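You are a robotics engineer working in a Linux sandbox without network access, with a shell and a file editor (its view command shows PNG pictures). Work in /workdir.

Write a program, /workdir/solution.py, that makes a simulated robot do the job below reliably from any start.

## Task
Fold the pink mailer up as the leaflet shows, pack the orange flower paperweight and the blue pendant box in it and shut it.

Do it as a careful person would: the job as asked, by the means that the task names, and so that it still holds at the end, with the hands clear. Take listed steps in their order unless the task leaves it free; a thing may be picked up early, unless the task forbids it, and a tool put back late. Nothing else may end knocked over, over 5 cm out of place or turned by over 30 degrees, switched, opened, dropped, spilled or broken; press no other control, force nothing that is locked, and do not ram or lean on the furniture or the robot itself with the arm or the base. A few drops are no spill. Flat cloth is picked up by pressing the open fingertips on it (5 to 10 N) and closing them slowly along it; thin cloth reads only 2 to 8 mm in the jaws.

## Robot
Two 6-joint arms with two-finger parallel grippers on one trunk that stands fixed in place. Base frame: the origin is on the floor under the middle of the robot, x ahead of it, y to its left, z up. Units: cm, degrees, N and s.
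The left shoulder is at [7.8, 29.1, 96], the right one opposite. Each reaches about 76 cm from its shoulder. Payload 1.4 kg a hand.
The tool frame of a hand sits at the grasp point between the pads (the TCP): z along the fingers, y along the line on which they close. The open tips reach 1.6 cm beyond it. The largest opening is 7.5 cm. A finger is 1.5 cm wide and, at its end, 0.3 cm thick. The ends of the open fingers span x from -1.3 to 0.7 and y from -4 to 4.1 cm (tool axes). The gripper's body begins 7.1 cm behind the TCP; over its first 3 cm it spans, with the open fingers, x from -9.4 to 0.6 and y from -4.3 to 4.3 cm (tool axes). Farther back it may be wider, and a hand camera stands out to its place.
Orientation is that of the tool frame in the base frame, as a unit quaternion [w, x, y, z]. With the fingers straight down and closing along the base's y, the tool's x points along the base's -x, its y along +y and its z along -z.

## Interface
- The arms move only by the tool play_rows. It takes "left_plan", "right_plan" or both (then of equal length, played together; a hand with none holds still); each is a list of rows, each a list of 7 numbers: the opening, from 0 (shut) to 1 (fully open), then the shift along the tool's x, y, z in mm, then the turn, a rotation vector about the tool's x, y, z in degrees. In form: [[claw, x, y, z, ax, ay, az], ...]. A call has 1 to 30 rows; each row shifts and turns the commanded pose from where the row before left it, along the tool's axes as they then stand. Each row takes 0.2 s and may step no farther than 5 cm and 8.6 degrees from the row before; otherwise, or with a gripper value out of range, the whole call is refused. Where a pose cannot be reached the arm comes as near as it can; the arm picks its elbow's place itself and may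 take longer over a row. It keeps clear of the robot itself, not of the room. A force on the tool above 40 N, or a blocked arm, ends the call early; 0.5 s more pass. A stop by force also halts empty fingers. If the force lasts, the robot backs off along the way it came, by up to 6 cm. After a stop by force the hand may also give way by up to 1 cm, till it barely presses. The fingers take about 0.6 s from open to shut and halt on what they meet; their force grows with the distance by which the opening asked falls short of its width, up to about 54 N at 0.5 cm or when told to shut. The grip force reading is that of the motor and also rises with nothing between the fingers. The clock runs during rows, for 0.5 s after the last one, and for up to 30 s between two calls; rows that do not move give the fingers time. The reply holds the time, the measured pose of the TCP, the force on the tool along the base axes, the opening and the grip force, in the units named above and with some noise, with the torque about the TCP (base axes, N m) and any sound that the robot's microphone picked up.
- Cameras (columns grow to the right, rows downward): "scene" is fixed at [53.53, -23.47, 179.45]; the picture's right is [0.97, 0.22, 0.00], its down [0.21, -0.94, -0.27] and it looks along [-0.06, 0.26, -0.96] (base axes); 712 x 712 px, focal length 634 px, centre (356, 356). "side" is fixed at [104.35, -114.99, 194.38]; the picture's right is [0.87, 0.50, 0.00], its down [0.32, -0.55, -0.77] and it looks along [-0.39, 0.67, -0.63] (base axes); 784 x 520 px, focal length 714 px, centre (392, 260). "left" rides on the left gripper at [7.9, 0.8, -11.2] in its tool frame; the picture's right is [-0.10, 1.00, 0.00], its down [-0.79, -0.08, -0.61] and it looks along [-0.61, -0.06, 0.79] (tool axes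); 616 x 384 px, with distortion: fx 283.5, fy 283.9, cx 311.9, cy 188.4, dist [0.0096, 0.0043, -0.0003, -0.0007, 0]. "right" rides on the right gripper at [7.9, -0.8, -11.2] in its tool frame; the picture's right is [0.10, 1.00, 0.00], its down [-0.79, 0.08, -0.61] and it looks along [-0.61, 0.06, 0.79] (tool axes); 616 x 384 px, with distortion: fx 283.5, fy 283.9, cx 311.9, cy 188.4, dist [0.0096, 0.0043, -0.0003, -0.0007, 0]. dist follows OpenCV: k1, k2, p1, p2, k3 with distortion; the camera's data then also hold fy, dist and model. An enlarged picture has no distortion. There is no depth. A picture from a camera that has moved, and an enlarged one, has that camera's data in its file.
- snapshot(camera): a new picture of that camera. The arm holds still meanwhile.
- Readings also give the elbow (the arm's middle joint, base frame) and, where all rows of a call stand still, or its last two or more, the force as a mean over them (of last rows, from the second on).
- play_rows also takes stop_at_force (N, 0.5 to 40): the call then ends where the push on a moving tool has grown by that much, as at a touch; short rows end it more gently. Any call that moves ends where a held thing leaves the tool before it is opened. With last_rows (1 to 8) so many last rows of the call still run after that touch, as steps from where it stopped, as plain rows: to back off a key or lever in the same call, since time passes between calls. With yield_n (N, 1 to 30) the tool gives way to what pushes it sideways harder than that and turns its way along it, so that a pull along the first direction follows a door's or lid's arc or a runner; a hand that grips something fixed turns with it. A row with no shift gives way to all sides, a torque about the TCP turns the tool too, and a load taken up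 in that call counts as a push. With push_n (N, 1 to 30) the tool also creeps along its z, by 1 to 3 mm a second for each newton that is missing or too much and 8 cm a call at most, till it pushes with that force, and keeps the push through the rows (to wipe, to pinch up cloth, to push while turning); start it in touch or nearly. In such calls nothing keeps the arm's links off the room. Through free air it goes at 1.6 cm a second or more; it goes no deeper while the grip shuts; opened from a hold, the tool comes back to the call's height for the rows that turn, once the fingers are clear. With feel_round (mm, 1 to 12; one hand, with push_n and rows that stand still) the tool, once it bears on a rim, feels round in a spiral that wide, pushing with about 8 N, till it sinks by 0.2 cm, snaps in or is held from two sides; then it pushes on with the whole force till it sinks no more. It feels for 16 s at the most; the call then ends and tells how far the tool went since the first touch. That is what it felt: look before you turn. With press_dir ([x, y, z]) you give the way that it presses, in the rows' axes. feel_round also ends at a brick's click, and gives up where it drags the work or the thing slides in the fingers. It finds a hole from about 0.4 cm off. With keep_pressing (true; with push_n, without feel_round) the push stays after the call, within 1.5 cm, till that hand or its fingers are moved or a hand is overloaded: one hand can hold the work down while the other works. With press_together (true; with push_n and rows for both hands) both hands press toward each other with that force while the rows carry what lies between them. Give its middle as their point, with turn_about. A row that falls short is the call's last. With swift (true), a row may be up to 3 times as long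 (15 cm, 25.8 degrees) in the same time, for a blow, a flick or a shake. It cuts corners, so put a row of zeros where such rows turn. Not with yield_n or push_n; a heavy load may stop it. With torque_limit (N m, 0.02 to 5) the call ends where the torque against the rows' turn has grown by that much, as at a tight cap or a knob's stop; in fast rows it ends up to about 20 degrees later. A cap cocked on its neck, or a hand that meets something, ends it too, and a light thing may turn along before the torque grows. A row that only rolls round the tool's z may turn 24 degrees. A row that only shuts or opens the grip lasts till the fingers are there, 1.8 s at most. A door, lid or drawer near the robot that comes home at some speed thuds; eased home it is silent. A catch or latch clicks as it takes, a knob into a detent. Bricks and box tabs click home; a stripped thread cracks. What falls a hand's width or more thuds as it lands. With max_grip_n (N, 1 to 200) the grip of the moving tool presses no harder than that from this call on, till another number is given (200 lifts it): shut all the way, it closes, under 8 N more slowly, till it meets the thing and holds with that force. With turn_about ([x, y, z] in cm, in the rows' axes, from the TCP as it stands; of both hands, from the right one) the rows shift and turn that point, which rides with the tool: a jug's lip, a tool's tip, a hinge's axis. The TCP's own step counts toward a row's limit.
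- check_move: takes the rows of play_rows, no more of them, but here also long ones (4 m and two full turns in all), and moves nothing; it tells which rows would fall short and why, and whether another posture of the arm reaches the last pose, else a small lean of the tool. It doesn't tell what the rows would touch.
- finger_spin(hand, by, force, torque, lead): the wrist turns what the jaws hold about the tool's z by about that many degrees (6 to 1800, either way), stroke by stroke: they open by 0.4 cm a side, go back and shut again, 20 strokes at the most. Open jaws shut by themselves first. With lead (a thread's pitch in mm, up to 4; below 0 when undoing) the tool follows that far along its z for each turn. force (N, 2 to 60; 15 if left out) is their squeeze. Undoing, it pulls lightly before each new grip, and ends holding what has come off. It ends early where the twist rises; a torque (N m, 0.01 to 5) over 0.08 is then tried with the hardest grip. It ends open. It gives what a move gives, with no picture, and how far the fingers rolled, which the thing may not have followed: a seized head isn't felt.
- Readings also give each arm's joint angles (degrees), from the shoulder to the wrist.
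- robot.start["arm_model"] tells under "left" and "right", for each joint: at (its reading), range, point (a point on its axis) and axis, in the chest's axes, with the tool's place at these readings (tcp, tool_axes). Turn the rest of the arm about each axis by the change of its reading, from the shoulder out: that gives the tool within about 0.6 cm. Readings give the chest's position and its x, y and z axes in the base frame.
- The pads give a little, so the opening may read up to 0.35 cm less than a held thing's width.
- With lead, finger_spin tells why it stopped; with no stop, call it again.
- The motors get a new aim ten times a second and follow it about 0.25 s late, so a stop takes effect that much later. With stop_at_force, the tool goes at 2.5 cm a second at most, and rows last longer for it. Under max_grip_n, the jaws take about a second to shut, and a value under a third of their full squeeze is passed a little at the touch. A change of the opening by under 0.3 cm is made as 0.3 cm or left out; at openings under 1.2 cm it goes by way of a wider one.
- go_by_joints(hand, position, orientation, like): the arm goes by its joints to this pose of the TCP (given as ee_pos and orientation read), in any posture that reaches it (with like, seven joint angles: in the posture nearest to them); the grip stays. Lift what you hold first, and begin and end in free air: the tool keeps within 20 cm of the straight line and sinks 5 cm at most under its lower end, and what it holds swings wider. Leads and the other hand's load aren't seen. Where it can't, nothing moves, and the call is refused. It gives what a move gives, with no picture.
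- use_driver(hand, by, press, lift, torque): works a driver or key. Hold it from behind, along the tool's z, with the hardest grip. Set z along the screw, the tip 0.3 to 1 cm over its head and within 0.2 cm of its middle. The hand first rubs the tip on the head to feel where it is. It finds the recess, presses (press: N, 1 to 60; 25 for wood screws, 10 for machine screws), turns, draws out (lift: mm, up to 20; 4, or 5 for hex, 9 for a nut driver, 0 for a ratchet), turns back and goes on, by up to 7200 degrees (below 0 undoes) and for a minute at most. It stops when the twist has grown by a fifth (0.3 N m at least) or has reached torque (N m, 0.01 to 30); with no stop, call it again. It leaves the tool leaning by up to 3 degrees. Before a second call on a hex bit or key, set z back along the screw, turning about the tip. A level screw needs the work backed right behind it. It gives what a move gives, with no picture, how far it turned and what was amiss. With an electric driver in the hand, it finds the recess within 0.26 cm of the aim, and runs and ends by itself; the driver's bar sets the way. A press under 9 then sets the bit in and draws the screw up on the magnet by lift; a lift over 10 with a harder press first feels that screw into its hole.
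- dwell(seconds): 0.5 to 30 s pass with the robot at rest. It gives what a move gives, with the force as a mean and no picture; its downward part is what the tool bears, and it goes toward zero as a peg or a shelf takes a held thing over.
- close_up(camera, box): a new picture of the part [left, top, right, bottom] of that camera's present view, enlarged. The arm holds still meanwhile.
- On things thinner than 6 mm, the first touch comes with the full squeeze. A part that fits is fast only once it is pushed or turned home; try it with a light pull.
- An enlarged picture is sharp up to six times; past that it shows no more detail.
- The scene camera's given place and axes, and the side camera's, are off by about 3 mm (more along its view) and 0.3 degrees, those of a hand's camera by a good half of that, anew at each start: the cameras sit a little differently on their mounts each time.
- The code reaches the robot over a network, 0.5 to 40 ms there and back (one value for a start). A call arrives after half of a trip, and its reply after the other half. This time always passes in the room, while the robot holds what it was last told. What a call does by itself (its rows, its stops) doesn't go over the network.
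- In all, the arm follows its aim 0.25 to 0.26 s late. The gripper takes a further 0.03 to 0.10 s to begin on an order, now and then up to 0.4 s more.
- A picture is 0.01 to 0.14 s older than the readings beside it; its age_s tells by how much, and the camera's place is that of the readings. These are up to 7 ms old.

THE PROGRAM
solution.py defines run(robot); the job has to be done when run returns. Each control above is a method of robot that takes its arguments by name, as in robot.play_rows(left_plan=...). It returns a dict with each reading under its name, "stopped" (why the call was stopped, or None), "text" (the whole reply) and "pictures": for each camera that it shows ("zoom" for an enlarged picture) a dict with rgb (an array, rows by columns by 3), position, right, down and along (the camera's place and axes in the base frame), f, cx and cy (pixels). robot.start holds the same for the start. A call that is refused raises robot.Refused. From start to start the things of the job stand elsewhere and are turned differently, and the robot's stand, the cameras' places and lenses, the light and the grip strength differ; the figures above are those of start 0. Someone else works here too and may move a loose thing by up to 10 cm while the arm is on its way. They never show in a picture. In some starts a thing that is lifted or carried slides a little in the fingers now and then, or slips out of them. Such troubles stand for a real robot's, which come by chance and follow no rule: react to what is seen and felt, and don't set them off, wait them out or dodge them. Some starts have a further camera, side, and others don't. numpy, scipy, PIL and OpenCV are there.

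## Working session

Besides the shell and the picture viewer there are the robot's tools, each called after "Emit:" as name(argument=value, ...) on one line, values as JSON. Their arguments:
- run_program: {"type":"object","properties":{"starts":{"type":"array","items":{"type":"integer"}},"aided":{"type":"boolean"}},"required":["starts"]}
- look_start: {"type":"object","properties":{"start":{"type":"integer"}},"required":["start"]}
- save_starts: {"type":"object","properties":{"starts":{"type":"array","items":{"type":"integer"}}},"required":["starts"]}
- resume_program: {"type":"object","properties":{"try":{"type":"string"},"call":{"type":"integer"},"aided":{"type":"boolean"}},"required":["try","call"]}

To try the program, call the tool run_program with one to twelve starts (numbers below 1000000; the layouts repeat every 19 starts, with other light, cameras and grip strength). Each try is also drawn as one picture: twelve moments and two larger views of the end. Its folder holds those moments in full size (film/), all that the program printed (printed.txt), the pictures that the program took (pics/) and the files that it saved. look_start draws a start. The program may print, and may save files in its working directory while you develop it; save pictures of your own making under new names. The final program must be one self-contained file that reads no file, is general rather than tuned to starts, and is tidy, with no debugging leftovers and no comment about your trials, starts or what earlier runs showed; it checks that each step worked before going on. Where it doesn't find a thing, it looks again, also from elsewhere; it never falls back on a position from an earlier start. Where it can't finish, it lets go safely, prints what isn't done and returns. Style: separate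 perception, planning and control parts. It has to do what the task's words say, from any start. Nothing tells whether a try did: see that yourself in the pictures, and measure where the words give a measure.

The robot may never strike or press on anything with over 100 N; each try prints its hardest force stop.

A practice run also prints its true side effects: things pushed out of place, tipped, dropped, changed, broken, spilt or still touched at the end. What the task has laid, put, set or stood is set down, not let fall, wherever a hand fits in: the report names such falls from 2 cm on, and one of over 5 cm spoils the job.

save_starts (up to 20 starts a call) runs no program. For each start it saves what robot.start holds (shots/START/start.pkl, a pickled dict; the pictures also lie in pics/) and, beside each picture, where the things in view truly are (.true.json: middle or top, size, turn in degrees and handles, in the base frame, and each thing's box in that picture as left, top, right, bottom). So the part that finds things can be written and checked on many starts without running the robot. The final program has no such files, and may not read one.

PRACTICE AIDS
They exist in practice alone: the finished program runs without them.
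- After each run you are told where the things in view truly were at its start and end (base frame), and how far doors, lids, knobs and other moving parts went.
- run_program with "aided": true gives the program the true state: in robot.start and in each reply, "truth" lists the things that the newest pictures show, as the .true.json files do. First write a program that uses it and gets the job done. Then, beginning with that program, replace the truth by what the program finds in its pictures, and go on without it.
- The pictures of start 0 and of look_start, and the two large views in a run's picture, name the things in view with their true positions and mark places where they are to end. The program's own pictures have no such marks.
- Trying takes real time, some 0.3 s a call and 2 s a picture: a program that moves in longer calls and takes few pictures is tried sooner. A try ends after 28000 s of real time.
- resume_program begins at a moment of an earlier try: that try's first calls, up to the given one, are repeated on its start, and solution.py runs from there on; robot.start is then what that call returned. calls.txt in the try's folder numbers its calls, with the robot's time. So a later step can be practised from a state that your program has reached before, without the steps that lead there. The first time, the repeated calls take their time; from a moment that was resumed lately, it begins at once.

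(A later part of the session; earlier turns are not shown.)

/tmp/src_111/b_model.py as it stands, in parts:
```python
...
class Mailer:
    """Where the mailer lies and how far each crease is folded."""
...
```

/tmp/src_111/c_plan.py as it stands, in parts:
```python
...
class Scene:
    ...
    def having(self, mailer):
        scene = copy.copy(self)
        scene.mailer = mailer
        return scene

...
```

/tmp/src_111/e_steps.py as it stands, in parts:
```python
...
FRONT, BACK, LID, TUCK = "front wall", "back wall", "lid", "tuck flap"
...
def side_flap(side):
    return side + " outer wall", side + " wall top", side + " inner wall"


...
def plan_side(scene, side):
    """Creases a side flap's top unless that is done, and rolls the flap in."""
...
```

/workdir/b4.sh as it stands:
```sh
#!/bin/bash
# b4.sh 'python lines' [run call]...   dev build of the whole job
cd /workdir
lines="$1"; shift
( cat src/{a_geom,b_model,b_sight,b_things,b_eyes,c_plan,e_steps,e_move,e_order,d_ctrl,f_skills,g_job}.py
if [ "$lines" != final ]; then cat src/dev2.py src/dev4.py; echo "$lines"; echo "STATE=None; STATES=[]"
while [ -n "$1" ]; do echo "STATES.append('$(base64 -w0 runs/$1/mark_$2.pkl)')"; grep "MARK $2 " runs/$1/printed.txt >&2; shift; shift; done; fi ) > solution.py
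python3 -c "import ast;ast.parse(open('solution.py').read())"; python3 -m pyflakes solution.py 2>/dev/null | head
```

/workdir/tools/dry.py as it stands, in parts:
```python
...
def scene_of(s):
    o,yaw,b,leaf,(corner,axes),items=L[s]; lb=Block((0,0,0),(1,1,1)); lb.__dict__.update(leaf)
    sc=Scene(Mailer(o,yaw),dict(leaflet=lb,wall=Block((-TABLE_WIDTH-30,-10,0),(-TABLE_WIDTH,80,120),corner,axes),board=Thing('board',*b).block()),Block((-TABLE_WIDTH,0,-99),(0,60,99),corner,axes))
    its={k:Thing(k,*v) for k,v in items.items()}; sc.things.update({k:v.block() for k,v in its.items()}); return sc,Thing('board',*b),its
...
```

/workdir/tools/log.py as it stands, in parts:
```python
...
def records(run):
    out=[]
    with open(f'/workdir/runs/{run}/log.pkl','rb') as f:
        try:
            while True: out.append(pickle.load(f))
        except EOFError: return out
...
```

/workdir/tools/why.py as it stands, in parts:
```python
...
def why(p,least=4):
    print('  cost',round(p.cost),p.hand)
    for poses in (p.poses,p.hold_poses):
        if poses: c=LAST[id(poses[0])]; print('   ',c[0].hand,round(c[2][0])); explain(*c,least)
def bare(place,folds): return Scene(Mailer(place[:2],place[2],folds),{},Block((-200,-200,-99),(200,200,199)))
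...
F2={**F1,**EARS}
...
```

View /workdir/pics/m167.png

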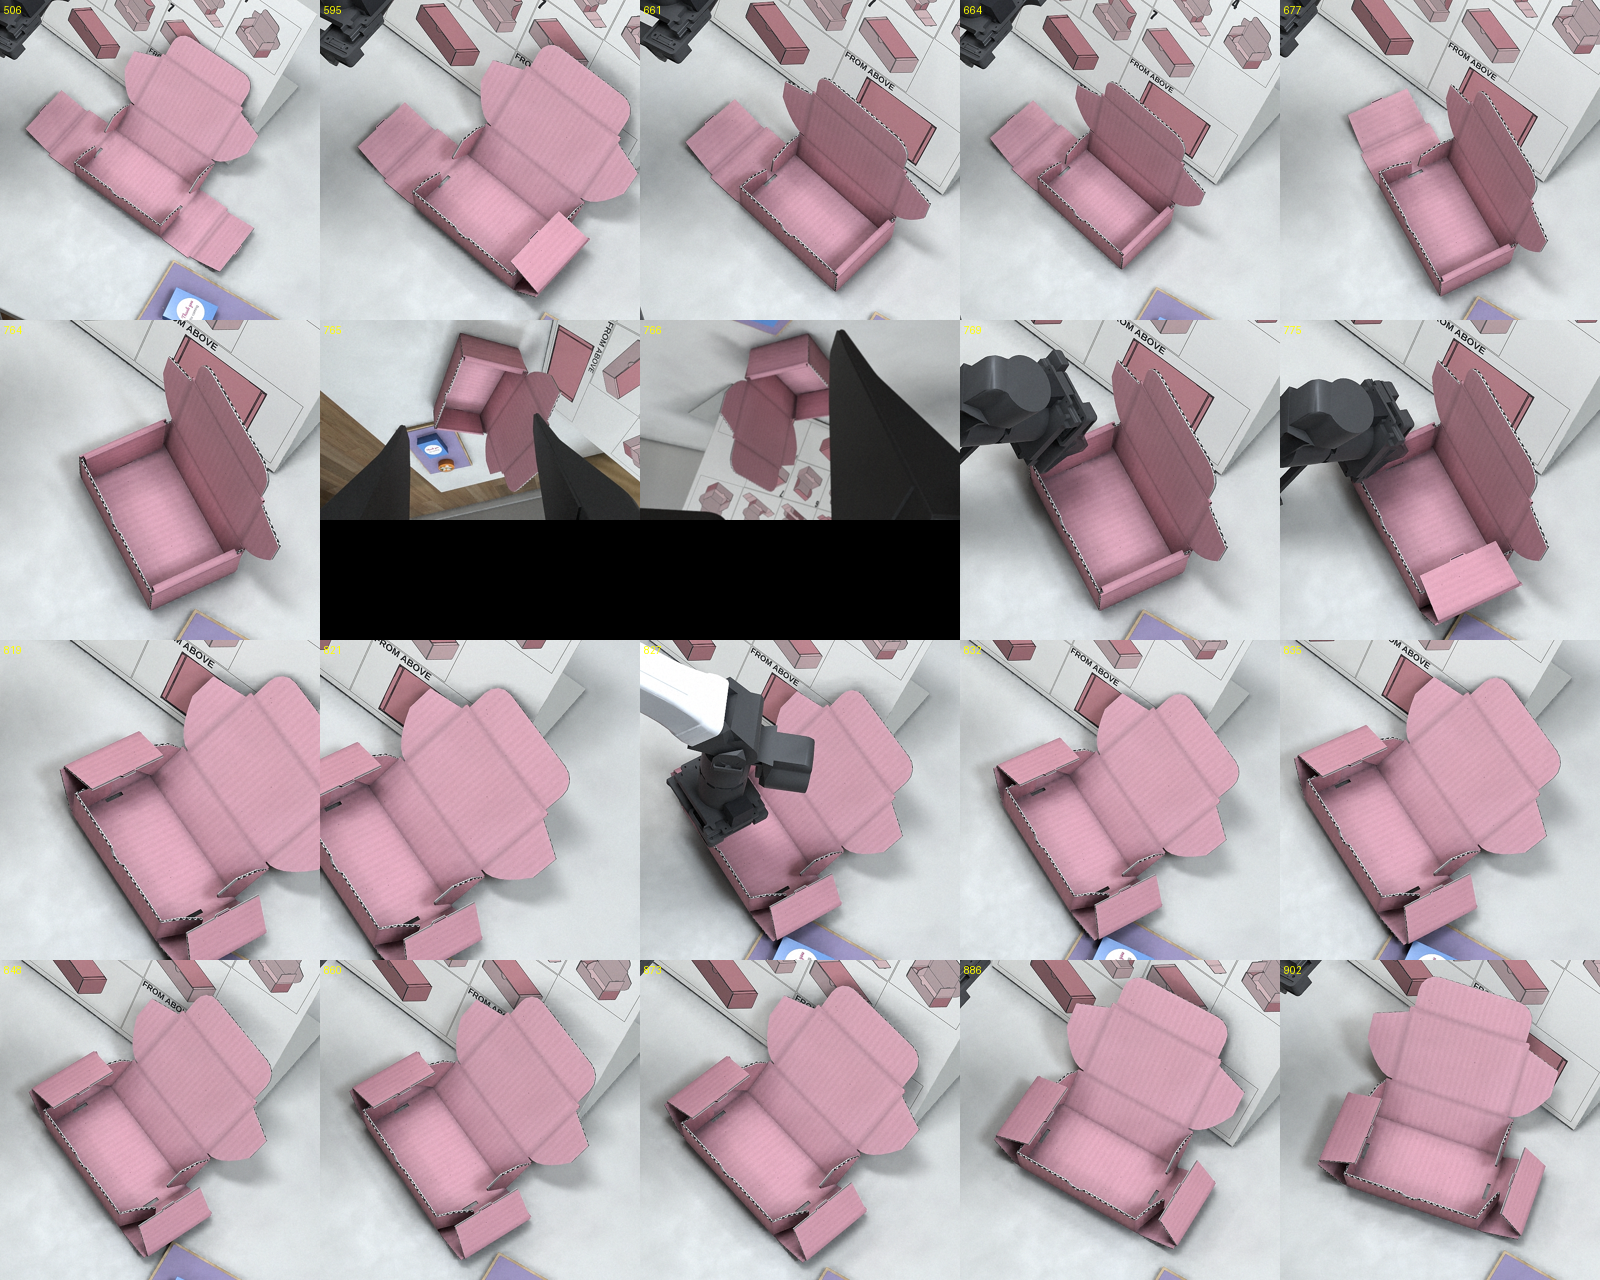

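```bash
cd /workdir && sed -n '/def slip/,/def fold_side/p' src/f_skills.py; sed -n '/def crease_top_stations/,/^def plan_turn(/p' src/e_steps.py | head -90; grep -n "clicks" src/d_ctrl.py
```

```text
    def slip(self, plan, mailer):
        """How far the mailer has slid during the work on a side; makes sure that the lid doesn't lean over that side's way."""
        seen = self.eyes.glance(mailer)
        if plan.propped and seen.folds[BACK] > 90 and self.failures < 3:
            raise Stuck("the back ear has slid in the jaws")
        return seen.origin - mailer.origin

    def crease_top(self, scene, plan, slip):
        hand, poses = plan.hand, [pose.but(slip) for pose in plan.creasing]
        inward = -scene.mailer.way(outward(hand), 0)
        self.travel(scene, hand, poses[0])
        self.trim(hand, 0.3, 1)
        self.move(hand, poses[1:3], step=1)
        self.steer(hand, poses[3:4], 5)
        outer, top, inner = side_flap(hand)
        slip = self.slip(plan, scene.mailer.folded({outer: 10, top: 9, inner: 33}))
        poses = [pose.but(slip) for pose in poses]
        self.steer(hand, poses[4:-1], 5)
        presses = [poses[-2].but(load=side * inward - down * Z) for down, side in ((6, 3), (12, 6), (18, 9), (24, 10), (28, 8))]
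        self.work(hand, [pose for press in presses for pose in (press, press)] + [poses[-1].but(load=3 * inward - 26 * Z)], share=0.7)
        self.wait(10)
        last = poses[-1]
        self.work(hand, [last, last.but(2 * Z), last.but(3 * Z - 4 * last.R[:, 2])])

    def short_of_helper(self, hand, start, goal):
        """The pose, as far from one toward another as may be, in which the working arm's wrist just clears the helping one's."""
        arm, helper = self.arms[hand], self.arms[self.helper]
        poses = [start.toward(goal, share) for share in np.linspace(1, 0.5, 11)]
        is_clear = lambda pose: (arm_clearance(arm.sent_balls(pose), helper.sent_balls(self.held)) > -0.9
                                 and arm_clearance(arm.balls(pose), helper.balls(self.held)) > -1.6)
        return next(filter(is_clear, poses), poses[-1])

    def roll_in(self, scene, plan, slip):
        """Rolls a creased side flap in and rocks the jaws on it; tells whether its tab clicked home."""
        hand, arm = plan.hand, self.arms[plan.hand]
        self.travel(scene, hand, plan.rolling[0].but(slip))
        self.trim(hand)
        self.steer(hand, [pose.but(slip) for pose in plan.rolling[1:]], 6, step=0.6)
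        other_clicks = 0 if plan.propped else min(self.clicks, 1)
        level, farthest = (pose.but(slip) for pose in plan.rocking)
        for grip in (12, 15, 19, 15):
            if plan.propped and grip == 15:  # the back ear has to make way for the wall's top
                self.held = self.held.turned(scene.mailer.at(0, HALF_DEPTH), turn(scene.mailer.way(1, 0), SNUG - PROPPED))
            tilted = self.short_of_helper(hand, level, farthest)
            self.work(hand, [tilted.but(gap=arm.gap + 0.6)] * 2, swing=3, max_grip_n=200)
            self.work(hand, [tilted] * 3, max_grip_n=grip)
            for _ in range(2):  # one stroke lifts the tab over the base, the other sinks it into its slot
                self.work(hand, [level.but((arm.tip - level.tip) * Z + 0.2 * Z, load=level.load + np.r_[3 * Z, 0, 0, 0])] * 2, swing=2)
                self.work(hand, [tilted.but(load=tilted.load - np.r_[1.5 * min(1 + self.failures, 3) * Z, 0, 0, 0])] * 2, swing=2)
                if self.clicks > other_clicks:
                    break
            if self.clicks > other_clicks:
                break
        self.work(hand, [level.but(load=NO_LOAD)], swing=2)
        self.let_go(hand, PINCH_GAP if self.clicks > other_clicks else FULL_GAP)
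        return self.clicks > other_clicks

    def fold_side(self, scene, plan):
def crease_top_stations(mailer, side):
    """Shut fingers raise a side flap from under its edge, and end lying across the top of its outer wall."""
    s, (outer, top, inner), v = outward(side), side_flap(side), -1
    out = mailer.way(s, 0)
    touching = (outer, top, inner, side + " front ear", side + " back ear")
    leaning = lambda lean: swung(swung(with_jaws(out, -Z), np.cross(Z, out), [lean]), Z, range(-36, 37, 6))
    liking = lambda R: (R[..., 0] @ out / 0.4) ** 2
    station = lambda place, lean, state: Station(place, liking, 0, state, touching, steady=3, attitudes=leaning(lean))
    worn = sum(mailer.folds[panel] for panel in side_flap(side)) > 30  # such a crease would give way, unless it is pushed close by
    stations = [station(mailer.at(s * u, v, height), 42, mailer) for u, height in ((21.3, 2.7), (21, 0.7), (17 if worn else 18.6, 0.7))]
    stages = ((12, 8, 36), (32, 8, 38), (55, 8, 36), (78, 7, 33), (90, 10, 45), (90, 12, 58))
    reaches = (1.2, 1, 1, 1, 1.5, 2.2) if worn else (2.8, 2.7, 2.6, 2.6, 2.4, 2.2)
    for folds, reach, lean in zip(stages, reaches, (45, 55, 65, 75, 80, 83)):
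        state = mailer.folded(dict(zip((outer, top, inner), folds)))
        stations.append(station(on_face(state.on(inner, s * (INNER_U + reach), v), -state.facing(inner), CARD / 2), lean, state))
    stations.append(station(mailer.at(s * 7.1, v, 6.6), 83, mailer.folded({outer: 90, top: 17, inner: 75})).straining(-28 * Z - 9 * out))
    stations.append(station(mailer.at(s * 6.8, v, 5.9), 80, mailer.folded({outer: 90, top: 90, inner: 40})).straining(-26 * Z - 3 * out))
    return stations


def is_rolled(folds, side):
    outer, top, inner = (folds[panel] for panel in side_flap(side))
    return outer > 75 and top + inner > 160


def roll_stations(mailer, side):
    """Open jaws take a creased side flap between them, stand its outer wall up and swing its inner wall down."""
    s, (outer, top, inner) = outward(side), side_flap(side)
    out = mailer.way(s, 0)
    touching = (outer, top, inner, side + " front ear", side + " back ear")
    forward_leans = swung(with_jaws(out, -Z), mailer.way(1, 0), range(0, 45, 3))
    inward = lambda tilt: Z * sin(tilt) - out * cos(tilt)

    def station(place, tilt, gap, state, load):
        return Station(place, lambda R: (R[..., 2, 0] / 0.9) ** 2, gap, state, touching, load, 3, turn(np.cross(Z, out), tilt), forward_leans)

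    home = station(mailer.at(s * 8.4, 0, 2.4), -5, 1.5, mailer.folded(dict(zip(side_flap(side), ROLLED))), -1.5 * out)
    if is_rolled(mailer.folds, side):
        return [station(mailer.at(s * 8.3, 0, height), 0, gap, mailer, NO_LOAD) for height, gap in ((7.7, 4), (2.4, 4), (2.4, 2.2))] + [home]
    stations, start = [], mailer.folds[outer]
    for angle, reach, spare, force, tilt in ((start, 7.5, 0.9, 0, 38), (start, 3.8, 0.8, 0, 38), (start / 2 + 45, 3.8, 0, 2, 41), (90, 3.9, 0, 3.5, 44)):
        state = mailer.folded({outer: angle})
        outer_tip = state.on(outer, s * (WALL_U + reach), 0, -CARD / 2 - spare)
        stations.append(station(outer_tip + inward(tilt) * FULL_GAP / 2, tilt, FULL_GAP, state, force * state.facing(outer)))
    stations.append(station(outer_tip + inward(42) * 2.9, 42, 5.8, state, force * state.facing(outer)))
    for swing, reach, tilt in ((88, 3.8, 32), (115, 3.7, 20), (135, 3.6, 10), (150, 3.5, 4), (163, 3.4, 0)):
        state = mailer.folded({outer: 90, top: 0.55 * swing, inner: 0.45 * swing})
        inner_tip = state.on(inner, s * (INNER_U + reach), 0, -CARD)
        gap = (WALL_U + CARD / 2 - (inner_tip - mailer.origin) @ out) / cos(tilt)
        stations.append(station(inner_tip - inward(tilt) * gap / 2, tilt, gap, state, -3 * out - 1.5 * Z))
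    return stations + [home]


def plan_side(scene, side):
    """Creases a side flap's top unless that is done, and rolls the flap in."""
    outer, top, inner = side_flap(side)
    s, mailer = outward(side), scene.mailer
    standing = mailer.folded({BACK: PROPPED + 2})
    first = crease_top_stations(standing, side) if mailer.folds[top] < 30 else []
    second = roll_stations(standing.folded(dict(zip(side_flap(side), CREASED))) if first else standing, side)
    second[0].steady = 0
    states = [second[k].mailer for k in (3, 6, 8) if k < len(second)]
    propped = mailer.folds[OTHER[side] + " outer wall"] < 80
    holds = [propping(mailer, OTHER[side] + " back ear", states)] if propped else pinching_side(mailer, OTHER[side], states)
    plan = plan_with_help(scene, side, first + second, holds)
    plan.propped = propped
    plan.creasing, plan.rolling, last = plan.poses[:len(first)], plan.poses[len(first):-1], plan.poses[-1]
    plan.rocking = [Pose(last.tip - mailer.way(s * shift, 0), turn(mailer.way(0, s), tilt) @ last.R, 0, last.load) for shift, tilt in ((0, 7), (0.4, -7))]
    return plan


def holding_tray(mailer, hand, states):
    """The holds by which a hand keeps the finished tray in place."""
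    s = outward(hand)
    return pinching(mailer, FRONT, [(s * u, -8.2) for u in (3, -3, 5.5)], states) + pinching_side(mailer, hand, states)


def plan_turn(scene, hand, panel, spot, leans, top):
134:        self.robot, self.clicks = robot, 0
138:        self.clicks += sum(line.count("click") for line in reading["text"].splitlines() if line.startswith("heard"))
```

```bash
cd /workdir && cat tools/log.py | head -30; cat tools/why.py | head -50; sed -n '/^def propping/,/^def /p;/^def pinching_side/,/^def /p;/^def plan_with_help/,/^def /p;/^def pinching(/,/^def /p' src/e_steps.py src/c_plan.py; grep -n "def glance" -A14 src/b_eyes.py;  grep -n "^PROPPED\|^ROLLED\|^CREASED\|SNUG" src/*.py | head
```

```text
"""log.py RUN a b [hand]: the calls a..b of a run"""
import sys,pickle,numpy as np
def records(run):
    out=[]
    with open(f'/workdir/runs/{run}/log.pkl','rb') as f:
        try:
            while True: out.append(pickle.load(f))
        except EOFError: return out
F=lambda v,d=1:','.join(f'{x:.{d}f}' for x in v)
def show(run,a,b,hands=None):
    S=lambda k:''.join(w[0].upper() for w in k.split())
    for r in records(run):
        if not a<=r['n']<=b: continue
        p=r['place']; c,s=np.cos(np.radians(p[2])),np.sin(np.radians(p[2])); A=np.array([[c,-s,0],[s,c,0],[0,0,1]]); o=np.r_[p[:2],74]
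        line=f"{r['n']} {'>'.join(r['chain'][-2:])}"
        if 'travel' not in r['chain']:
            for h,x in r['arms'].items():
                if (h+'_plan' in r['kw'] and not hands) or (hands and h[0] in hands):
                    line+=f" |{h[0].upper()} {F((x['tip']-o)@A)} lag {F((x['aim']-x['tip'])@A)} ld {F(x['load'][:3]@A,0)} f {F(-x['force']@A,0)} g {x['gap']:.2f}/{x['grip']:.0f}"
        if r['true']: line+=' || '+F(np.r_[(np.r_[r['true'][0][:2],74]-o)@A,0][:2])+f",{r['true'][0][2]-p[2]:.0f} t{r['true'][2] or 0:.0f} "+' '.join(f'{S(k)}={v:.0f}' for k,v in r['true'][1].items() if abs(v-last.get(k,0))>1.5 and not last.update({k:v}))
        print(line,*[t[:90] for t in r['text'] if not t.startswith('head pan')])
last={}
if __name__=='__main__': show(sys.argv[1],int(sys.argv[2]),int(sys.argv[3]),*sys.argv[4:])
"""explains plan costs: from why import *"""
from dry import *
NAMES=['upper']*4+['fore']*7+['wrist']*4+['palm']*11+['stalk']*3+['cam']+['fing%d'%i for i in range(15)]*2
_best=Course.best; LAST={}
def best(self,other=None,start=None):
    r=_best(self,other,start); LAST[id(r[1][0])]=(self,other,r); return r
Course.best=best
_init=Course.__init__
def init(self,scene,*a,**k): _init(self,scene,*a,**k); self.scene=scene
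Course.__init__=init
def explain(course,other,r,least=4):
    sc,hand=course.scene,course.hand
    for k,(s,p,b) in enumerate(zip(course.stations,r[1],r[2])):
        q,spare=inverse(hand,p.tip,p.R); sent=sc.misreadings[hand].reading(p.tip,p.R); sent=sent+give(hand,sent,s.strain); near=np.minimum(.12*FROM_TIP,1)
        R={'reach/j%d'%(1+np.minimum(q-JOINT_RANGE[:,0],JOINT_RANGE[:,1]-q).argmin()):(spare-7)/5,'sentj%d'%(1+np.minimum(sent-JOINT_RANGE[:,0],JOINT_RANGE[:,1]-sent).argmin()):(to_limits(sent)-3)/2,'trunk':trunk_clearance(b[0]),'senttrunk':trunk_clearance(b[1])+.5}
        for n,blk in sc.things.items():
            g=blk.distance(b[0])-RADII-near; g=np.where(FROM_TIP<8,9,g) if n in s.touching else g; R[n+':'+NAMES[g.argmin()]]=g.min()
        for n,d in {'table':b[0][:,2]-TABLE,**(s.mailer or sc.mailer).distances(b[0])}.items():
            d=np.where(FROM_TIP<7,9,d) if n in s.touching else d; g=np.where(FROM_TIP<(2 if s.touching else 0),9,(d-RADII)/np.maximum(near,.3)-.6); R[n+':'+NAMES[g.argmin()]]=g.min()
        if other is not None and not s.alone: R['arms']=arm_clearance(b,other).min()
        like=float(s.liking(p.R[None])[0]); worst=sorted(R.items(),key=lambda x:x[1])[:2]
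        if like+sum(tightness(v) for _,v in worst)>least: print(f'    {hand[0]}{k} like {like:.0f}',*[f'{n}={v:.1f}' for n,v in worst if v<1.5])
def why(p,least=4):
    print('  cost',round(p.cost),p.hand)
    for poses in (p.poses,p.hold_poses):
        if poses: c=LAST[id(poses[0])]; print('   ',c[0].hand,round(c[2][0])); explain(*c,least)
def bare(place,folds): return Scene(Mailer(place[:2],place[2],folds),{},Block((-200,-200,-99),(200,200,199)))
F0={FRONT:90,'left front ear':-30,'right front ear':-30,'left back ear':15}
F1={**F0,BACK:42,'left back ear':27,'left inner wall':20,'right inner wall':20}
EARS={f'{s} {e} ear':90 for s in SIDE for e in('front','back')}
F2={**F1,**EARS}
F3={**F2,BACK:90,**dict(zip(side_flap('right'),ROLLED))}
F4={**F3,**dict(zip(side_flap('left'),ROLLED))}
def pinching(mailer, panel, spots, states, press=3.0):
    normal, pointing = mailer.facing(panel), -mailer.frames()[panel][1] @ PANELS[panel][2]
    attitudes = swung(with_jaws(normal, pointing), normal, range(-60, 61, 10))
    holds, touching = [], (panel,)
    for spot in spots:
        point = mailer.on(panel, *spot)
        stations = [Station(point - 4.5 * pointing, upright(30), PINCH_GAP, mailer),
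                    Station(point, whichever, PINCH_GAP, mailer, touching, steady=30)]
        stations += [Station(point, whichever, CARD, state, touching, steady=30) for state in states]
        holds.append(Hold(stations, attitudes, press, pinch=25))
    return holds


def holding_blank(mailer, s, states):
def pinching_side(mailer, side, states):
    """The holds that pinch a finished side wall from above."""
    across, touching, holds = mailer.way(1, 0), (*side_flap(side), side + " front ear", side + " back ear"), []
    attitudes = swung(with_jaws(across, -Z), across, range(-30, 61, 5))
    for v in (-1.5, 1):
        point = mailer.at(outward(side) * 8.45, v, 3.2)
        stations = [Station(point + 4.5 * Z, upright(40), PINCH_GAP + 0.5, mailer),
                    Station(point, whichever, PINCH_GAP + 0.5, mailer, touching, steady=30)]
        stations += [Station(point, whichever, 1, state, touching, steady=30) for state in states]
        holds.append(Hold(stations, attitudes, press=8, pinch=15, thickness=1))
    return holds


class Plan:
    """The poses of the working hand for one step, and of the helping hand if there is one."""

    def __init__(self, cost, hand, poses, hold=None, hold_poses=None):
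        self.cost, self.hand, self.poses, self.hold, self.hold_poses = cost, hand, poses, hold, hold_poses


RESTING = {hand: arm_balls(hand, REST, 0) for hand in SIDE}


def plan_alone(scene, hand, stations, attitudes=None):
def plan_with_help(scene, hand, stations, holds, attitudes=None):
    work = Course(scene, hand, stations, attitudes)
    cost, poses, free = work.best()
    plans = [Plan(cost + 300, hand, poses)]
    push = max((station.strain[:3] * [1, 1, 0] for station in stations), key=np.linalg.norm)
    for rank, hold in enumerate(holds):
        if cost + rank + 3 < min(cheapest(plans).cost, RISKY):
            *first, last = hold.stations
            pressing = [last.straining(force - hold.press * Z * (not last.load.any())) for force in (0 * push, -push)]
            helper = Course(scene, OTHER[hand], first + pressing, hold.attitudes)
            balls = helper.best(free[::max(1, len(free) // 4)], REST)[2]
            work_cost, poses, balls = work.best(balls[-2:], REST)
            hold_cost, hold_poses, _ = helper.best(balls, REST)
            plans.append(Plan(work_cost + hold_cost + rank, hand, poses, hold, hold_poses[:-1]))
    return cheapest(plans)


def cheapest(plans):
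def propping(mailer, ear, states):
    """The hold that pinches a folded back ear and turns the back wall upright by it."""
    mailer, s, start = mailer.folded({ear: 90}), outward(ear), mailer.folds[BACK]
    grip = lambda angle: mailer.folded({BACK: angle}).on(ear, s * 11.1, 7.6)
    touching, across = (ear, ear.replace("back", "front")), mailer.way(1, 0)
    stations = [Station(lambda R: grip(start) - 4.5 * R[..., 2], whichever, 3, mailer, touching), Station(grip(start), whichever, 3, mailer, touching, steady=50)]
    steps = [(angle, force, mailer.folded({BACK: angle})) for angle, force in zip(np.linspace(start, PROPPED, 4)[1:], (6, 11, 13))]
    for angle, force, state in steps + [(SNUG, 13, states[-1])] + [(PROPPED, 13, state) for state in states]:
        stations.append(Station(grip(angle), whichever, CARD, state, touching, -force * Z, RIGID, about_back_crease(mailer, angle)))
    for station in stations[:4]:
        station.alone = True
    return Hold(stations, swung(with_jaws(across, -Z), across, range(-20, 31, 2)), press=2, pinch=38)


def crease_top_stations(mailer, side):
82:    def glance(self, mailer):
83-        """The mailer with its place and its standing back wall as they are now, if one view shows that clearly."""
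84-        view = self.view_of(mailer)
85-        placed = fit_place(view, mailer)
86-        options = (placed.folded({"back wall": angle}) for angle in range(79, 98, 2))
87-        seen = max(options, key=lambda state: Edges(state, view, 0.3, carried_by("back wall")).support)
88-        share, count = agreement(view, seen)
89-        return seen if share > 0.45 and count > 60 and np.linalg.norm(seen.origin - mailer.origin) < 2.5 else mailer
90-
91-    def mounting_error(self, hand, views):
92-        """How far a hand's camera sits from its given place, by where it sees the open fingers, and how unsure that is."""
93-        (place, axes), lens = self.mounts[hand], self.lenses[hand]
94-        ends = (FINGER_ENDS - place) @ axes
95-        pixels = lambda shift: lens.centre + lens.f * (ends - shift)[:, :2] / (ends - shift)[:, 2:]
96-        seen = np.array([[find_finger_end(view, near) for near in pixels(0)] for view in views]).reshape(-1, 2, 2)
src/e_steps.py:186:PROPPED = 85  # the back wall's angle at which its ear fits under a side wall's top, and its wing is clear of it
src/e_steps.py:187:SNUG = 89  # the one at which the ear lies quite level
src/e_steps.py:188:CREASED, ROLLED = (52, 55, 36), (90, 80, 100)  # the folds of a side flap
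src/e_steps.py:311:    for angle, force, state in steps + [(SNUG, 13, states[-1])] + [(PROPPED, 13, state) for state in states]:
src/f_skills.py:284:                self.held = self.held.turned(scene.mailer.at(0, HALF_DEPTH), turn(scene.mailer.way(1, 0), SNUG - PROPPED))
```

```bash
cd /workdir && ./py 500 <<'EOF'
import glob
from log import records
from collections import Counter
for f in sorted(glob.glob('/workdir/runs/10[7-9]_*/log.pkl')+glob.glob('/workdir/runs/110_*/log.pkl')):
    run=f.split('/')[3]; R=records(run)
    out=[];cur=None
    for r in R:
        if 'roll_in' in r['chain']:
            if cur is None: cur=dict(n=r['n'],g=[],click=None,place=r['place'])
            g=r['kw'].get('max_grip_n')
            if g and g<100: cur['g'].append(g)
            if 'click' in r.get('text','') and cur['click'] is None: cur['click']=len(cur['g'])
        elif cur: out.append(cur); cur=None
    print(run[:3],run[9:],'L%d'%(int(run[9:])%19),' '.join(f"{len(c['g'])}{'c' if c['click'] is not None else '-'}({c['place'][2]:.0f})" for c in out))
print(R[100].keys())
EOF
```

```text
107 112 L17 4-(-82) 1-(-83)
107 113 L18 1-(-82) 1-(-76)
107 114 L0 0-(-105) 1-(-66) 1-(-82)
107 115 L1 1-(-83) 1-(-84)
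107 116 L2 2-(-82) 1-(-79)
107 117 L3 1-(-82) 1-(-86)
107 118 L4 1-(-82) 1-(-81)
107 119 L5 1-(-82) 1-(-79)
107 120 L6 2-(-74) 1-(-82)
107 121 L7 1-(-82) 1-(-78)
107 122 L8 1-(-82) 1-(-85)
107 123 L9 1-(-87) 1-(-85)
108 114 L0 1-(-74) 1-(-76)
108 118 L4 1-(-83) 1-(-84)
108 120 L6 1-(-74) 1-(-82)
108 122 L8 1-(-82) 1-(-85)
108 124 L10 1-(-76) 1-(-88)
108 125 L11 2-(-82) 1-(-81)
108 126 L12 1-(-82) 1-(-82)
108 127 L13 1-(-82) 1-(-83)
108 128 L14 4-(-84) 1-(-83)
108 129 L15 
108 130 L16 1-(-79) 1-(-82)
108 98 L3 2-(-82) 1-(-83)
109 129 L15 1-(-58) 1-(-82)
109 131 L17 1-(-82) 1-(-86)
109 132 L18 1-(-82) 4-(-80) 4-(-81) 4-(-82) 4-(-82) 4-(-83) 4-(-84)
109 133 L0 4-(-82) 1-(-66) 1-(-82)
109 134 L1 1-(-82) 1-(-84)
109 135 L2 1-(-82) 1-(-81)
109 137 L4 0-(-87) 1-(-94) 1-(-90)
109 138 L5 2-(-82) 1-(-84)
109 140 L7 2-(-81) 1-(-83)
109 142 L9 2-(-82) 1-(-85)
109 147 L14 
109 148 L15 2-(-58) 1-(-81)
110 132 L18 4-(-82) 0-(-82) 4-(-89) 4-(-94) 4-(-82) 4-(-70) 4-(-80) 4-(-80)
110 147 L14 1-(-71) 1-(-82)
110 149 L16 2-(-82) 1-(-81)
110 150 L17 2-(-82) 4-(-82) 4-(-81) 4-(-82) 4-(-82) 4-(-82) 4-(-81) 4-(-64) 4-(-74)
110 151 L18 1-(-82) 4-(-83) 1-(-82) 0-(-78) 1-(-82) 1-(-82) 4-(-82) 4-(-76)
110 152 L0 1-(-86) 1-(-82) 4-(-82) 4-(-82) 4-(-82)
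110 153 L1 1-(-83) 2-(-85)
110 154 L2 1-(-82) 1-(-84)
110 157 L5 1-(-70) 1-(-72)
110 162 L10 2-(-80) 4-(-81) 4-(-83) 2-(-90)
110 164 L12 1-(-82) 1-(-83)
110 166 L14 2-(-93) 1-(-82)
dict_keys(['n', 't', 'kw', 'chain', 'place', 'true', 'text', 'arms'])
```

```bash
cd /workdir && python3 tools/brief.py 110_start162 | grep -i "side" | cut -c1-260; python3 tools/brief.py 107_start112 | grep -i "side" | cut -c1-260;  python3 tools/brief.py 108_start128 | grep -i "side" | cut -c1-260; python3 tools/brief.py 109_start148 | grep -i "side" | cut -c1-260
```

```text
roll in the right side @450 mv [ 42.44 8.87 -76.31] (shift0.1) => 42.4,8.6,-77 BW=43 #463
roll in the left side @567 mv [ 43 2 -82] (shift0.2) => 43.0,2.2,-82 #580
roll in the left side @675 [l29] => 43.9,0.1,-84 LFE=94 LWT=10 LLW=98 ERR [-0.49, 0.14, 0.51] LWT-10 LIW+12 LLW-70 #763
roll in the left side @763 mv [ 39 2 -90] (shift0.1) => 39.5,1.9,-90  ERR [-0.42, 0.1, -0.16] RFE+15 LWT-9 LIW+12 LLW-67 #775
roll in the right side @423 mv [ 41 17 -82] (shift0.1) => 40.8,16.3,-83 BW=40 #437
roll in the left side @528 [l27] <584 ['heard: click']> => 39.4,16.7,-83 LFE=89 LOW=90 LIW=98 LWT=81 #596
roll in the right side @512 mv [ 39.32 -2.43 -83.4 ] (shift0.1) => 36.4,5.0,-87  ERR [-0.75, -0.28, 0.37] #526
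roll in the right side @634 mv [ 39.73 -9.21 -50.1 ] (shift0.1) => 38.1,-2.4,-62  ERR [-0.64, -0.27, -0.42] RWT+15 #647
roll in the left side @705 mv [ 39 14 -82] (shift0.1) => 39.3,13.9,-82  ERR [-0.67, -0.23, -0.51] RWT+14 #718
roll in the right side @390 mv [ 45 17 -66] (shift0.1) => 44.2,16.6,-63 FW=90 BW=45 #404
roll in the left side @492 mv [ 43 14 -82] (shift0.1) => 43.6,13.9,-81 #506
```

```bash
cd /workdir && python3 tools/brief.py 110_start162 | grep -A1 "side" | grep -v "^roll.*mv" | cut -c1-330; python3 tools/log.py 110_start162 625 672 l | cut -c1-210
```

```text
mv [ 43.59 17.87 -80.31] (shift0.1) => 41.9,13.2,-79 #476
--
mv [ 43 2 -82] [l87] <637 ['stopped in row 6 (left hand): the held thing left the tool; the commanded pose is now the measured one']> => 43.3,1.2,-84 LBE=84 LIW=11 LLW=70 LOW=51 ERR [-0.41, 0.13, 0.54] LLW-42 #675
roll in the left side @675 [l29] => 43.9,0.1,-84 LFE=94 LWT=10 LLW=98 ERR [-0.49, 0.14, 0.51] LWT-10 LIW+12 LLW-70 #763
[l37] <833 ['heard: click']> => 39.6,1.3,-91 LFE=89 LBE=89 LOW=90 LWT=88 LIW=91 LLW=81 ERR [-0.37, 0.13, 0.34] RFE+23 LWT-8 LIW+9 #847
625 steer>work |L -6.8,-0.0,4.0 lag -0.0,0.0,-0.4 ld 0,0,-1 f 7,7,-10 g 4.48/0
626 steer>work |L -7.3,-0.0,3.7 lag 0.4,0.0,-0.0 ld 1,1,-2 f 7,7,-9 g 4.48/0
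627 steer>work |L -7.1,0.1,3.6 lag -0.1,-0.1,-0.6 ld 2,1,-3 f 7,9,-11 g 3.60/1
628 steer>work |L -7.4,0.1,3.4 lag 0.2,-0.1,-0.5 ld 2,2,-5 f 9,8,-12 g 3.60/1
629 steer>work |L -7.8,0.2,3.2 lag 0.3,-0.2,-0.7 ld 2,2,-5 f 9,10,-14 g 2.84/2
630 steer>work |L -8.0,0.2,3.2 lag 0.4,-0.2,-0.6 ld 2,2,-5 f 7,8,-14 g 2.84/2
631 steer>work |L -7.6,0.4,3.3 lag -0.4,-0.4,-1.0 ld 2,2,-5 f 6,10,-13 g 2.20/2
632 steer>work |L -7.6,0.4,3.3 lag -0.4,-0.4,-1.0 ld 2,2,-5 f 5,8,-11 g 2.18/1
633 steer>work |L -7.7,0.4,3.2 lag -0.2,-0.4,-1.0 ld 1,2,-5 f 3,8,-14 g 2.20/1
634 steer>work |L -7.9,0.4,3.2 lag -0.0,-0.4,-0.9 ld 1,2,-6 f 3,6,-13 g 2.20/2
635 roll_in>work |L -8.3,-0.3,2.9 lag 0.3,0.3,-0.5 ld 2,0,0 f 8,5,-6 g 2.83/2
636 roll_in>work |L -8.1,-0.3,3.0 lag 0.1,0.3,-0.6 ld 2,0,0 f 8,7,-7 g 2.46/13
637 roll_in>work |L -7.4,-0.1,3.6 lag -1.0,0.1,-0.4 ld 2,0,3 f 1,0,-1 g 0.64/10 stopped in row 6 (left hand): the held thing left the tool; the commanded pose is now the 
638 roll_in>work |L -7.5,-0.1,3.7 lag -0.9,0.1,-0.5 ld 2,0,3 f -4,-2,1 g 0.64/9
639 roll_in>work |L -7.7,-0.3,3.4 lag -0.3,0.3,-1.0 ld 2,0,-2 f 10,8,-11 g 1.02/14
640 roll_in>work |L -7.7,-0.3,3.8 lag -0.7,0.3,-0.1 ld 2,0,3 f -5,-2,4 g 0.64/8
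641 roll_in>work |L -7.8,-0.4,3.4 lag -0.2,0.4,-1.0 ld 2,0,-2 f 11,8,-11 g 1.02/16
642 roll_in>work |L -8.1,-0.2,3.5 lag 0.1,0.2,-1.1 ld 2,0,0 f 7,6,-5 g 1.44/3
643 roll_in>work |L -7.9,-0.2,3.5 lag -0.1,0.2,-1.1 ld 2,0,0 f 5,6,-6 g 1.09/13
644 roll_in>work |L -7.7,-0.3,3.8 lag -0.7,0.3,-0.1 ld 2,0,3 f -5,-2,4 g 0.62/11
645 roll_in>work |L -7.8,-0.5,3.5 lag -0.2,0.5,-1.1 ld 2,0,-2 f 11,8,-11 g 0.95/32
646 roll_in>work |L -7.7,-0.3,3.8 lag -0.7,0.3,-0.1 ld 2,0,3 f -6,-2,4 g 0.60/11
647 roll_in>work |L -7.8,-0.5,3.5 lag -0.2,0.5,-1.1 ld 2,0,-2 f 11,10,-12 g 0.92/30
648 roll_in>work |L -8.0,-0.3,3.5 lag -0.0,0.3,-1.1 ld 2,0,0 f 4,5,-5 g 1.57/2
649 roll_in>work |L -7.9,-0.2,3.6 lag -0.1,0.2,-1.2 ld 2,0,0 f 8,6,-6 g 1.02/18
650 roll_in>work |L -7.8,-0.4,3.9 lag -0.6,0.4,-0.1 ld 2,0,3 f -5,-3,4 g 0.57/17
651 roll_in>work |L -7.9,-0.5,3.5 lag -0.1,0.5,-1.1 ld 2,0,-2 f 12,9,-11 g 0.91/36
652 roll_in>work |L -7.8,-0.3,3.9 lag -0.6,0.3,-0.1 ld 2,0,3 f -5,-2,4 g 0.57/17
653 roll_in>work |L -7.9,-0.5,3.5 lag -0.1,0.5,-1.1 ld 2,0,-2 f 12,8,-12 g 0.91/36
654 roll_in>work |L -7.9,-0.3,3.6 lag -0.1,0.3,-1.2 ld 2,0,0 f 8,7,-6 g 1.54/2
655 roll_in>work |L -8.0,-0.3,3.7 lag -0.0,0.3,-1.3 ld 2,0,0 f 9,6,-7 g 0.97/22
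656 roll_in>work |L -7.9,-0.3,3.9 lag -0.5,0.3,-0.1 ld 2,0,3 f -6,-3,4 g 0.55/18
657 roll_in>work |L -7.9,-0.4,3.6 lag -0.1,0.4,-1.2 ld 2,0,-2 f 10,8,-11 g 0.97/17
658 roll_in>work |L -7.9,-0.2,3.9 lag -0.5,0.2,-0.2 ld 2,0,3 f -5,-2,4 g 0.57/11
659 roll_in>work |L -7.9,-0.3,3.6 lag -0.1,0.3,-1.2 ld 2,0,-2 f 10,8,-12 g 0.97/17
660 roll_in>work |L -8.0,-0.2,3.6 lag -0.4,0.2,-1.2 ld 0,0,0 f -4,2,-8 g 0.55/16
661 roll_in>let_go |L -8.3,0.3,3.5 lag -0.1,-0.3,-1.1 ld 0,0,0 f -1,-1,-4 g 7.50/0
662 roll_in>let_go |L -8.3,-2.4,6.2 lag -0.2,-0.2,-0.2 ld 0,0,0 f -3,-4,1 g 7.50/0
663 fold_side>let_go |L -8.7,-2.7,6.0 lag 0.2,0.0,0.0 ld 0,0,0 f -3,-4,2 g 7.50/0
664 fold_side>let_go |L -8.7,-2.7,6.0 lag 0.2,0.0,0.0 ld 0,0,0 f -3,-4,2 g 7.50/0
665 rest>travel
666 rest>send_afresh |L -8.7,-2.7,6.0 lag 0.2,0.1,0.0 ld 0,0,0 f -2,-4,2 g 7.50/0
667 rest>travel
668 rest>send_afresh |L -31.1,-7.4,28.4 lag 0.0,0.1,-0.4 ld 0,0,0 f -1,2,-1 g 7.50/0
```

```bash
cd /workdir && ./b4.sh 'UNTIL=0' && sed -n 1,70p tools/dry.py
```

```text
"""planning-only run: dry.py layouts..."""
import os; os.environ['OMP_NUM_THREADS']=os.environ['OPENBLAS_NUM_THREADS']='1'
import sys; sys.path.insert(0,'/workdir/tools')
from lib import *
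import io,contextlib,traceback
L=pickle.load(open('/workdir/pics/layouts.pkl','rb'))
src=open('/workdir/tools/off2.py').read(); exec(src[src.index('from scipy'):src.index('if __name__')])
def scene_of(s):
    o,yaw,b,leaf,(corner,axes),items=L[s]; lb=Block((0,0,0),(1,1,1)); lb.__dict__.update(leaf)
    sc=Scene(Mailer(o,yaw),dict(leaflet=lb,wall=Block((-TABLE_WIDTH-30,-10,0),(-TABLE_WIDTH,80,120),corner,axes),board=Thing('board',*b).block()),Block((-TABLE_WIDTH,0,-99),(0,60,99),corner,axes))
    its={k:Thing(k,*v) for k,v in items.items()}; sc.things.update({k:v.block() for k,v in its.items()}); return sc,Thing('board',*b),its
class Dry(Job):
    def get_ready(s): s.scene,s.board,s.items=scene_of(s.n); s.eyes.in_place=lambda m:True; s.eyes.glance=lambda m:m; s.hands.rest(s.scene)
    def look(s,doubtful=()):
        s.hands.rest(s.scene)
        if not s.packed:
            for i in s.items.values(): s.note_item(i)
        if any(np.abs(a.aim_joints-REST).max()>1 for a in s.hands.arms.values()): print('   NOT AT REST')
    def locate(s,name,near): return s.items[name]
    def move_mailer(s,goal):
        a=s.mailer; Job.move_mailer(s,goal); print('   moved',a.place,'->',s.mailer.place,'goal',goal)
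        for k,i in s.items.items():
            if np.linalg.norm(i.foot-a.origin)<6 and not s.packed: s.note_item(Thing(k,s.mailer.at(*((i.foot-a.origin)@a.axes)),i.yaw+s.mailer.yaw-a.yaw))
    def attempt(s,step,e=False):
        s.name=step.name; Job.attempt(s,step,e)
        if 'edge of the front' in step.name: s.scene.mailer=s.mailer.folded({FRONT:25})
        if 'a back ear' in step.name: s.scene.mailer=s.mailer.folded({k:16*(np.sign((s.last.foot-s.mailer.origin)@s.mailer.way(1,0))==outward(k)) for k in BACK_EARS})
    def make_room(s,planner,fav,e=False):
        t=time.process_time()
        try: p=Job.make_room(s,planner,fav,e)
        except Stuck: pickle.dump((s.mailer.place,s.mailer.folds),open(f'/tmp/stuck_{s.n}.pkl','wb')); raise KeyError('cannot '+s.name)
        s.last=p; print(' ',getattr(getattr(p,'item',0),'name',s.name),p.hand,round(p.cost),'!!' if p.cost>FAIR else '','cpu %.0f'%(time.process_time()-t)); return p
def one(n):
    out=open(f'/tmp/dry_{n}.txt','w',buffering=1)
    with contextlib.redirect_stdout(out):
        t=time.process_time(); r=Fake(n); job=Dry(r); job.n=n; job.name=''; H=job.hands
        read=Arm.read
        def carry(scene,plan,level):
            above,take,over,put=plan.poses; hand=plan.hand; H.travel(scene,hand,above); H.arms[hand].gap=5; H.travel(plan.others,hand,over.but(gap=0),plan.cargo); H.set_down(hand,put)
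            T=put.R@take.R.T@plan.item.axes; job.note_item(Thing(plan.item.name,plan.foot,np.degrees(np.arctan2(T[1,0],T[0,0])))); print('   carried to',plan.foot,'lean',angle_between(-take.R[:,2],Z).round())
        H.carry=carry
        po=H.pull_out
        def pull_out(sc,p): po(sc,p); job.scene.mailer=job.mailer.put(p.end); print('   pulled to',p.end)
        H.pull_out=pull_out
        fs=H.fold_side
        def fold_side(sc,p): fs(sc,p); H.locked.add(p.hand)
        H.fold_side=fold_side; H.push_along=lambda hand,poses,*a:H.move(hand,poses); H.steer=H.slide_in=lambda hand,poses,*a,**k:H.move(hand,poses) and 0
        for name,stage in job.stages():
            if 'pack' in name and os.environ.get('NOPACK'): job.packed=True; [job.scene.things.pop(k) for k in SEATS]; continue
            try: stage()
            except Stuck as e: print('STUCK',name,e); break
            except KeyError as e: print('CANNOT',name,e); continue
            except Exception: traceback.print_exc(file=out); break
        print('END',n,'cpu %.0f'%(time.process_time()-t))
if __name__=='__main__':
    import multiprocessing as mp
    with mp.Pool(2) as p: p.map(one,[int(a) for a in sys.argv[1:]] or range(19),1)
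```

```bash
cd /workdir && ./py 560 <<'EOF'
from why import *
sc,b,its=scene_of(15)
OPEN={**F2,FRONT:80,BACK:43,**dict(zip(side_flap('left'),(51,45,59))),**dict(zip(side_flap('right'),(27,48,62))),'left back ear':79}
for side in ('right','left'):
  for name,s in (('bare',bare((43,14,-82),OPEN)),('l15',sc.having(Mailer((44,16),-60,OPEN))),('l15b',sc.having(Mailer((43,14),-82,OPEN)))):
    print(side,name); why(plan_side(s,side))
OPEN.update(dict(zip(side_flap('right'),(51,45,59))))
print('both 51'); why(plan_side(bare((43,14,-82),OPEN),'left'))
EOF
```

```text
right bare
  cost 288 right
    right 3
    left 285
    l1 like 0 left inner wall:fing3=-0.6 lid:fing14=0.4
    l2 like 0 left inner wall:fing3=-1.6 lid:fing14=0.4
    l3 like 0 left inner wall:fing4=-2.2 lid:fing14=0.4
    l4 like 0 left inner wall:fing6=-1.8 lid:fing14=0.4
    l5 like 0 left inner wall:fing8=-2.0 arms=0.1
    l6 like 0 left inner wall:fing6=-1.8 lid:fing14=-0.1
    l7 like 0 left inner wall:fing6=-1.8 lid:fing14=-0.1
    l8 like 0 left inner wall:fing6=-1.8 lid:fing14=-0.1
    l9 like 0 left inner wall:fing6=-1.8 lid:fing14=-0.1
right l15
  cost 298 right
    right 5
    left 293
    l1 like 0 left inner wall:fing3=-1.3
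    l2 like 0 left inner wall:fing4=-1.6
    l3 like 0 left inner wall:fing4=-2.3
    l4 like 0 left inner wall:fing6=-1.9 arms=0.6
    l5 like 0 left inner wall:fing8=-1.9 left front ear:fing11=0.9
    l6 like 0 left inner wall:fing6=-1.9 arms=0.6
    l7 like 0 left inner wall:fing6=-1.9 arms=0.6
    l8 like 0 left inner wall:fing6=-1.9 arms=0.6
    l9 like 0 left inner wall:fing6=-1.9 arms=0.6
right l15b
  cost 367 right
    right 67
    r0 like 0 blue pendant box:fing3=0.4 board:fing0=1.3
    r1 like 0 board:fing0=-0.3 blue pendant box:fing8=0.1
left bare
  cost 301 left
    left 1
left l15
  cost 301 left
    left 1
left l15b
  cost 301 left
    left 1
both 51
  cost 301 left
    left 1
```

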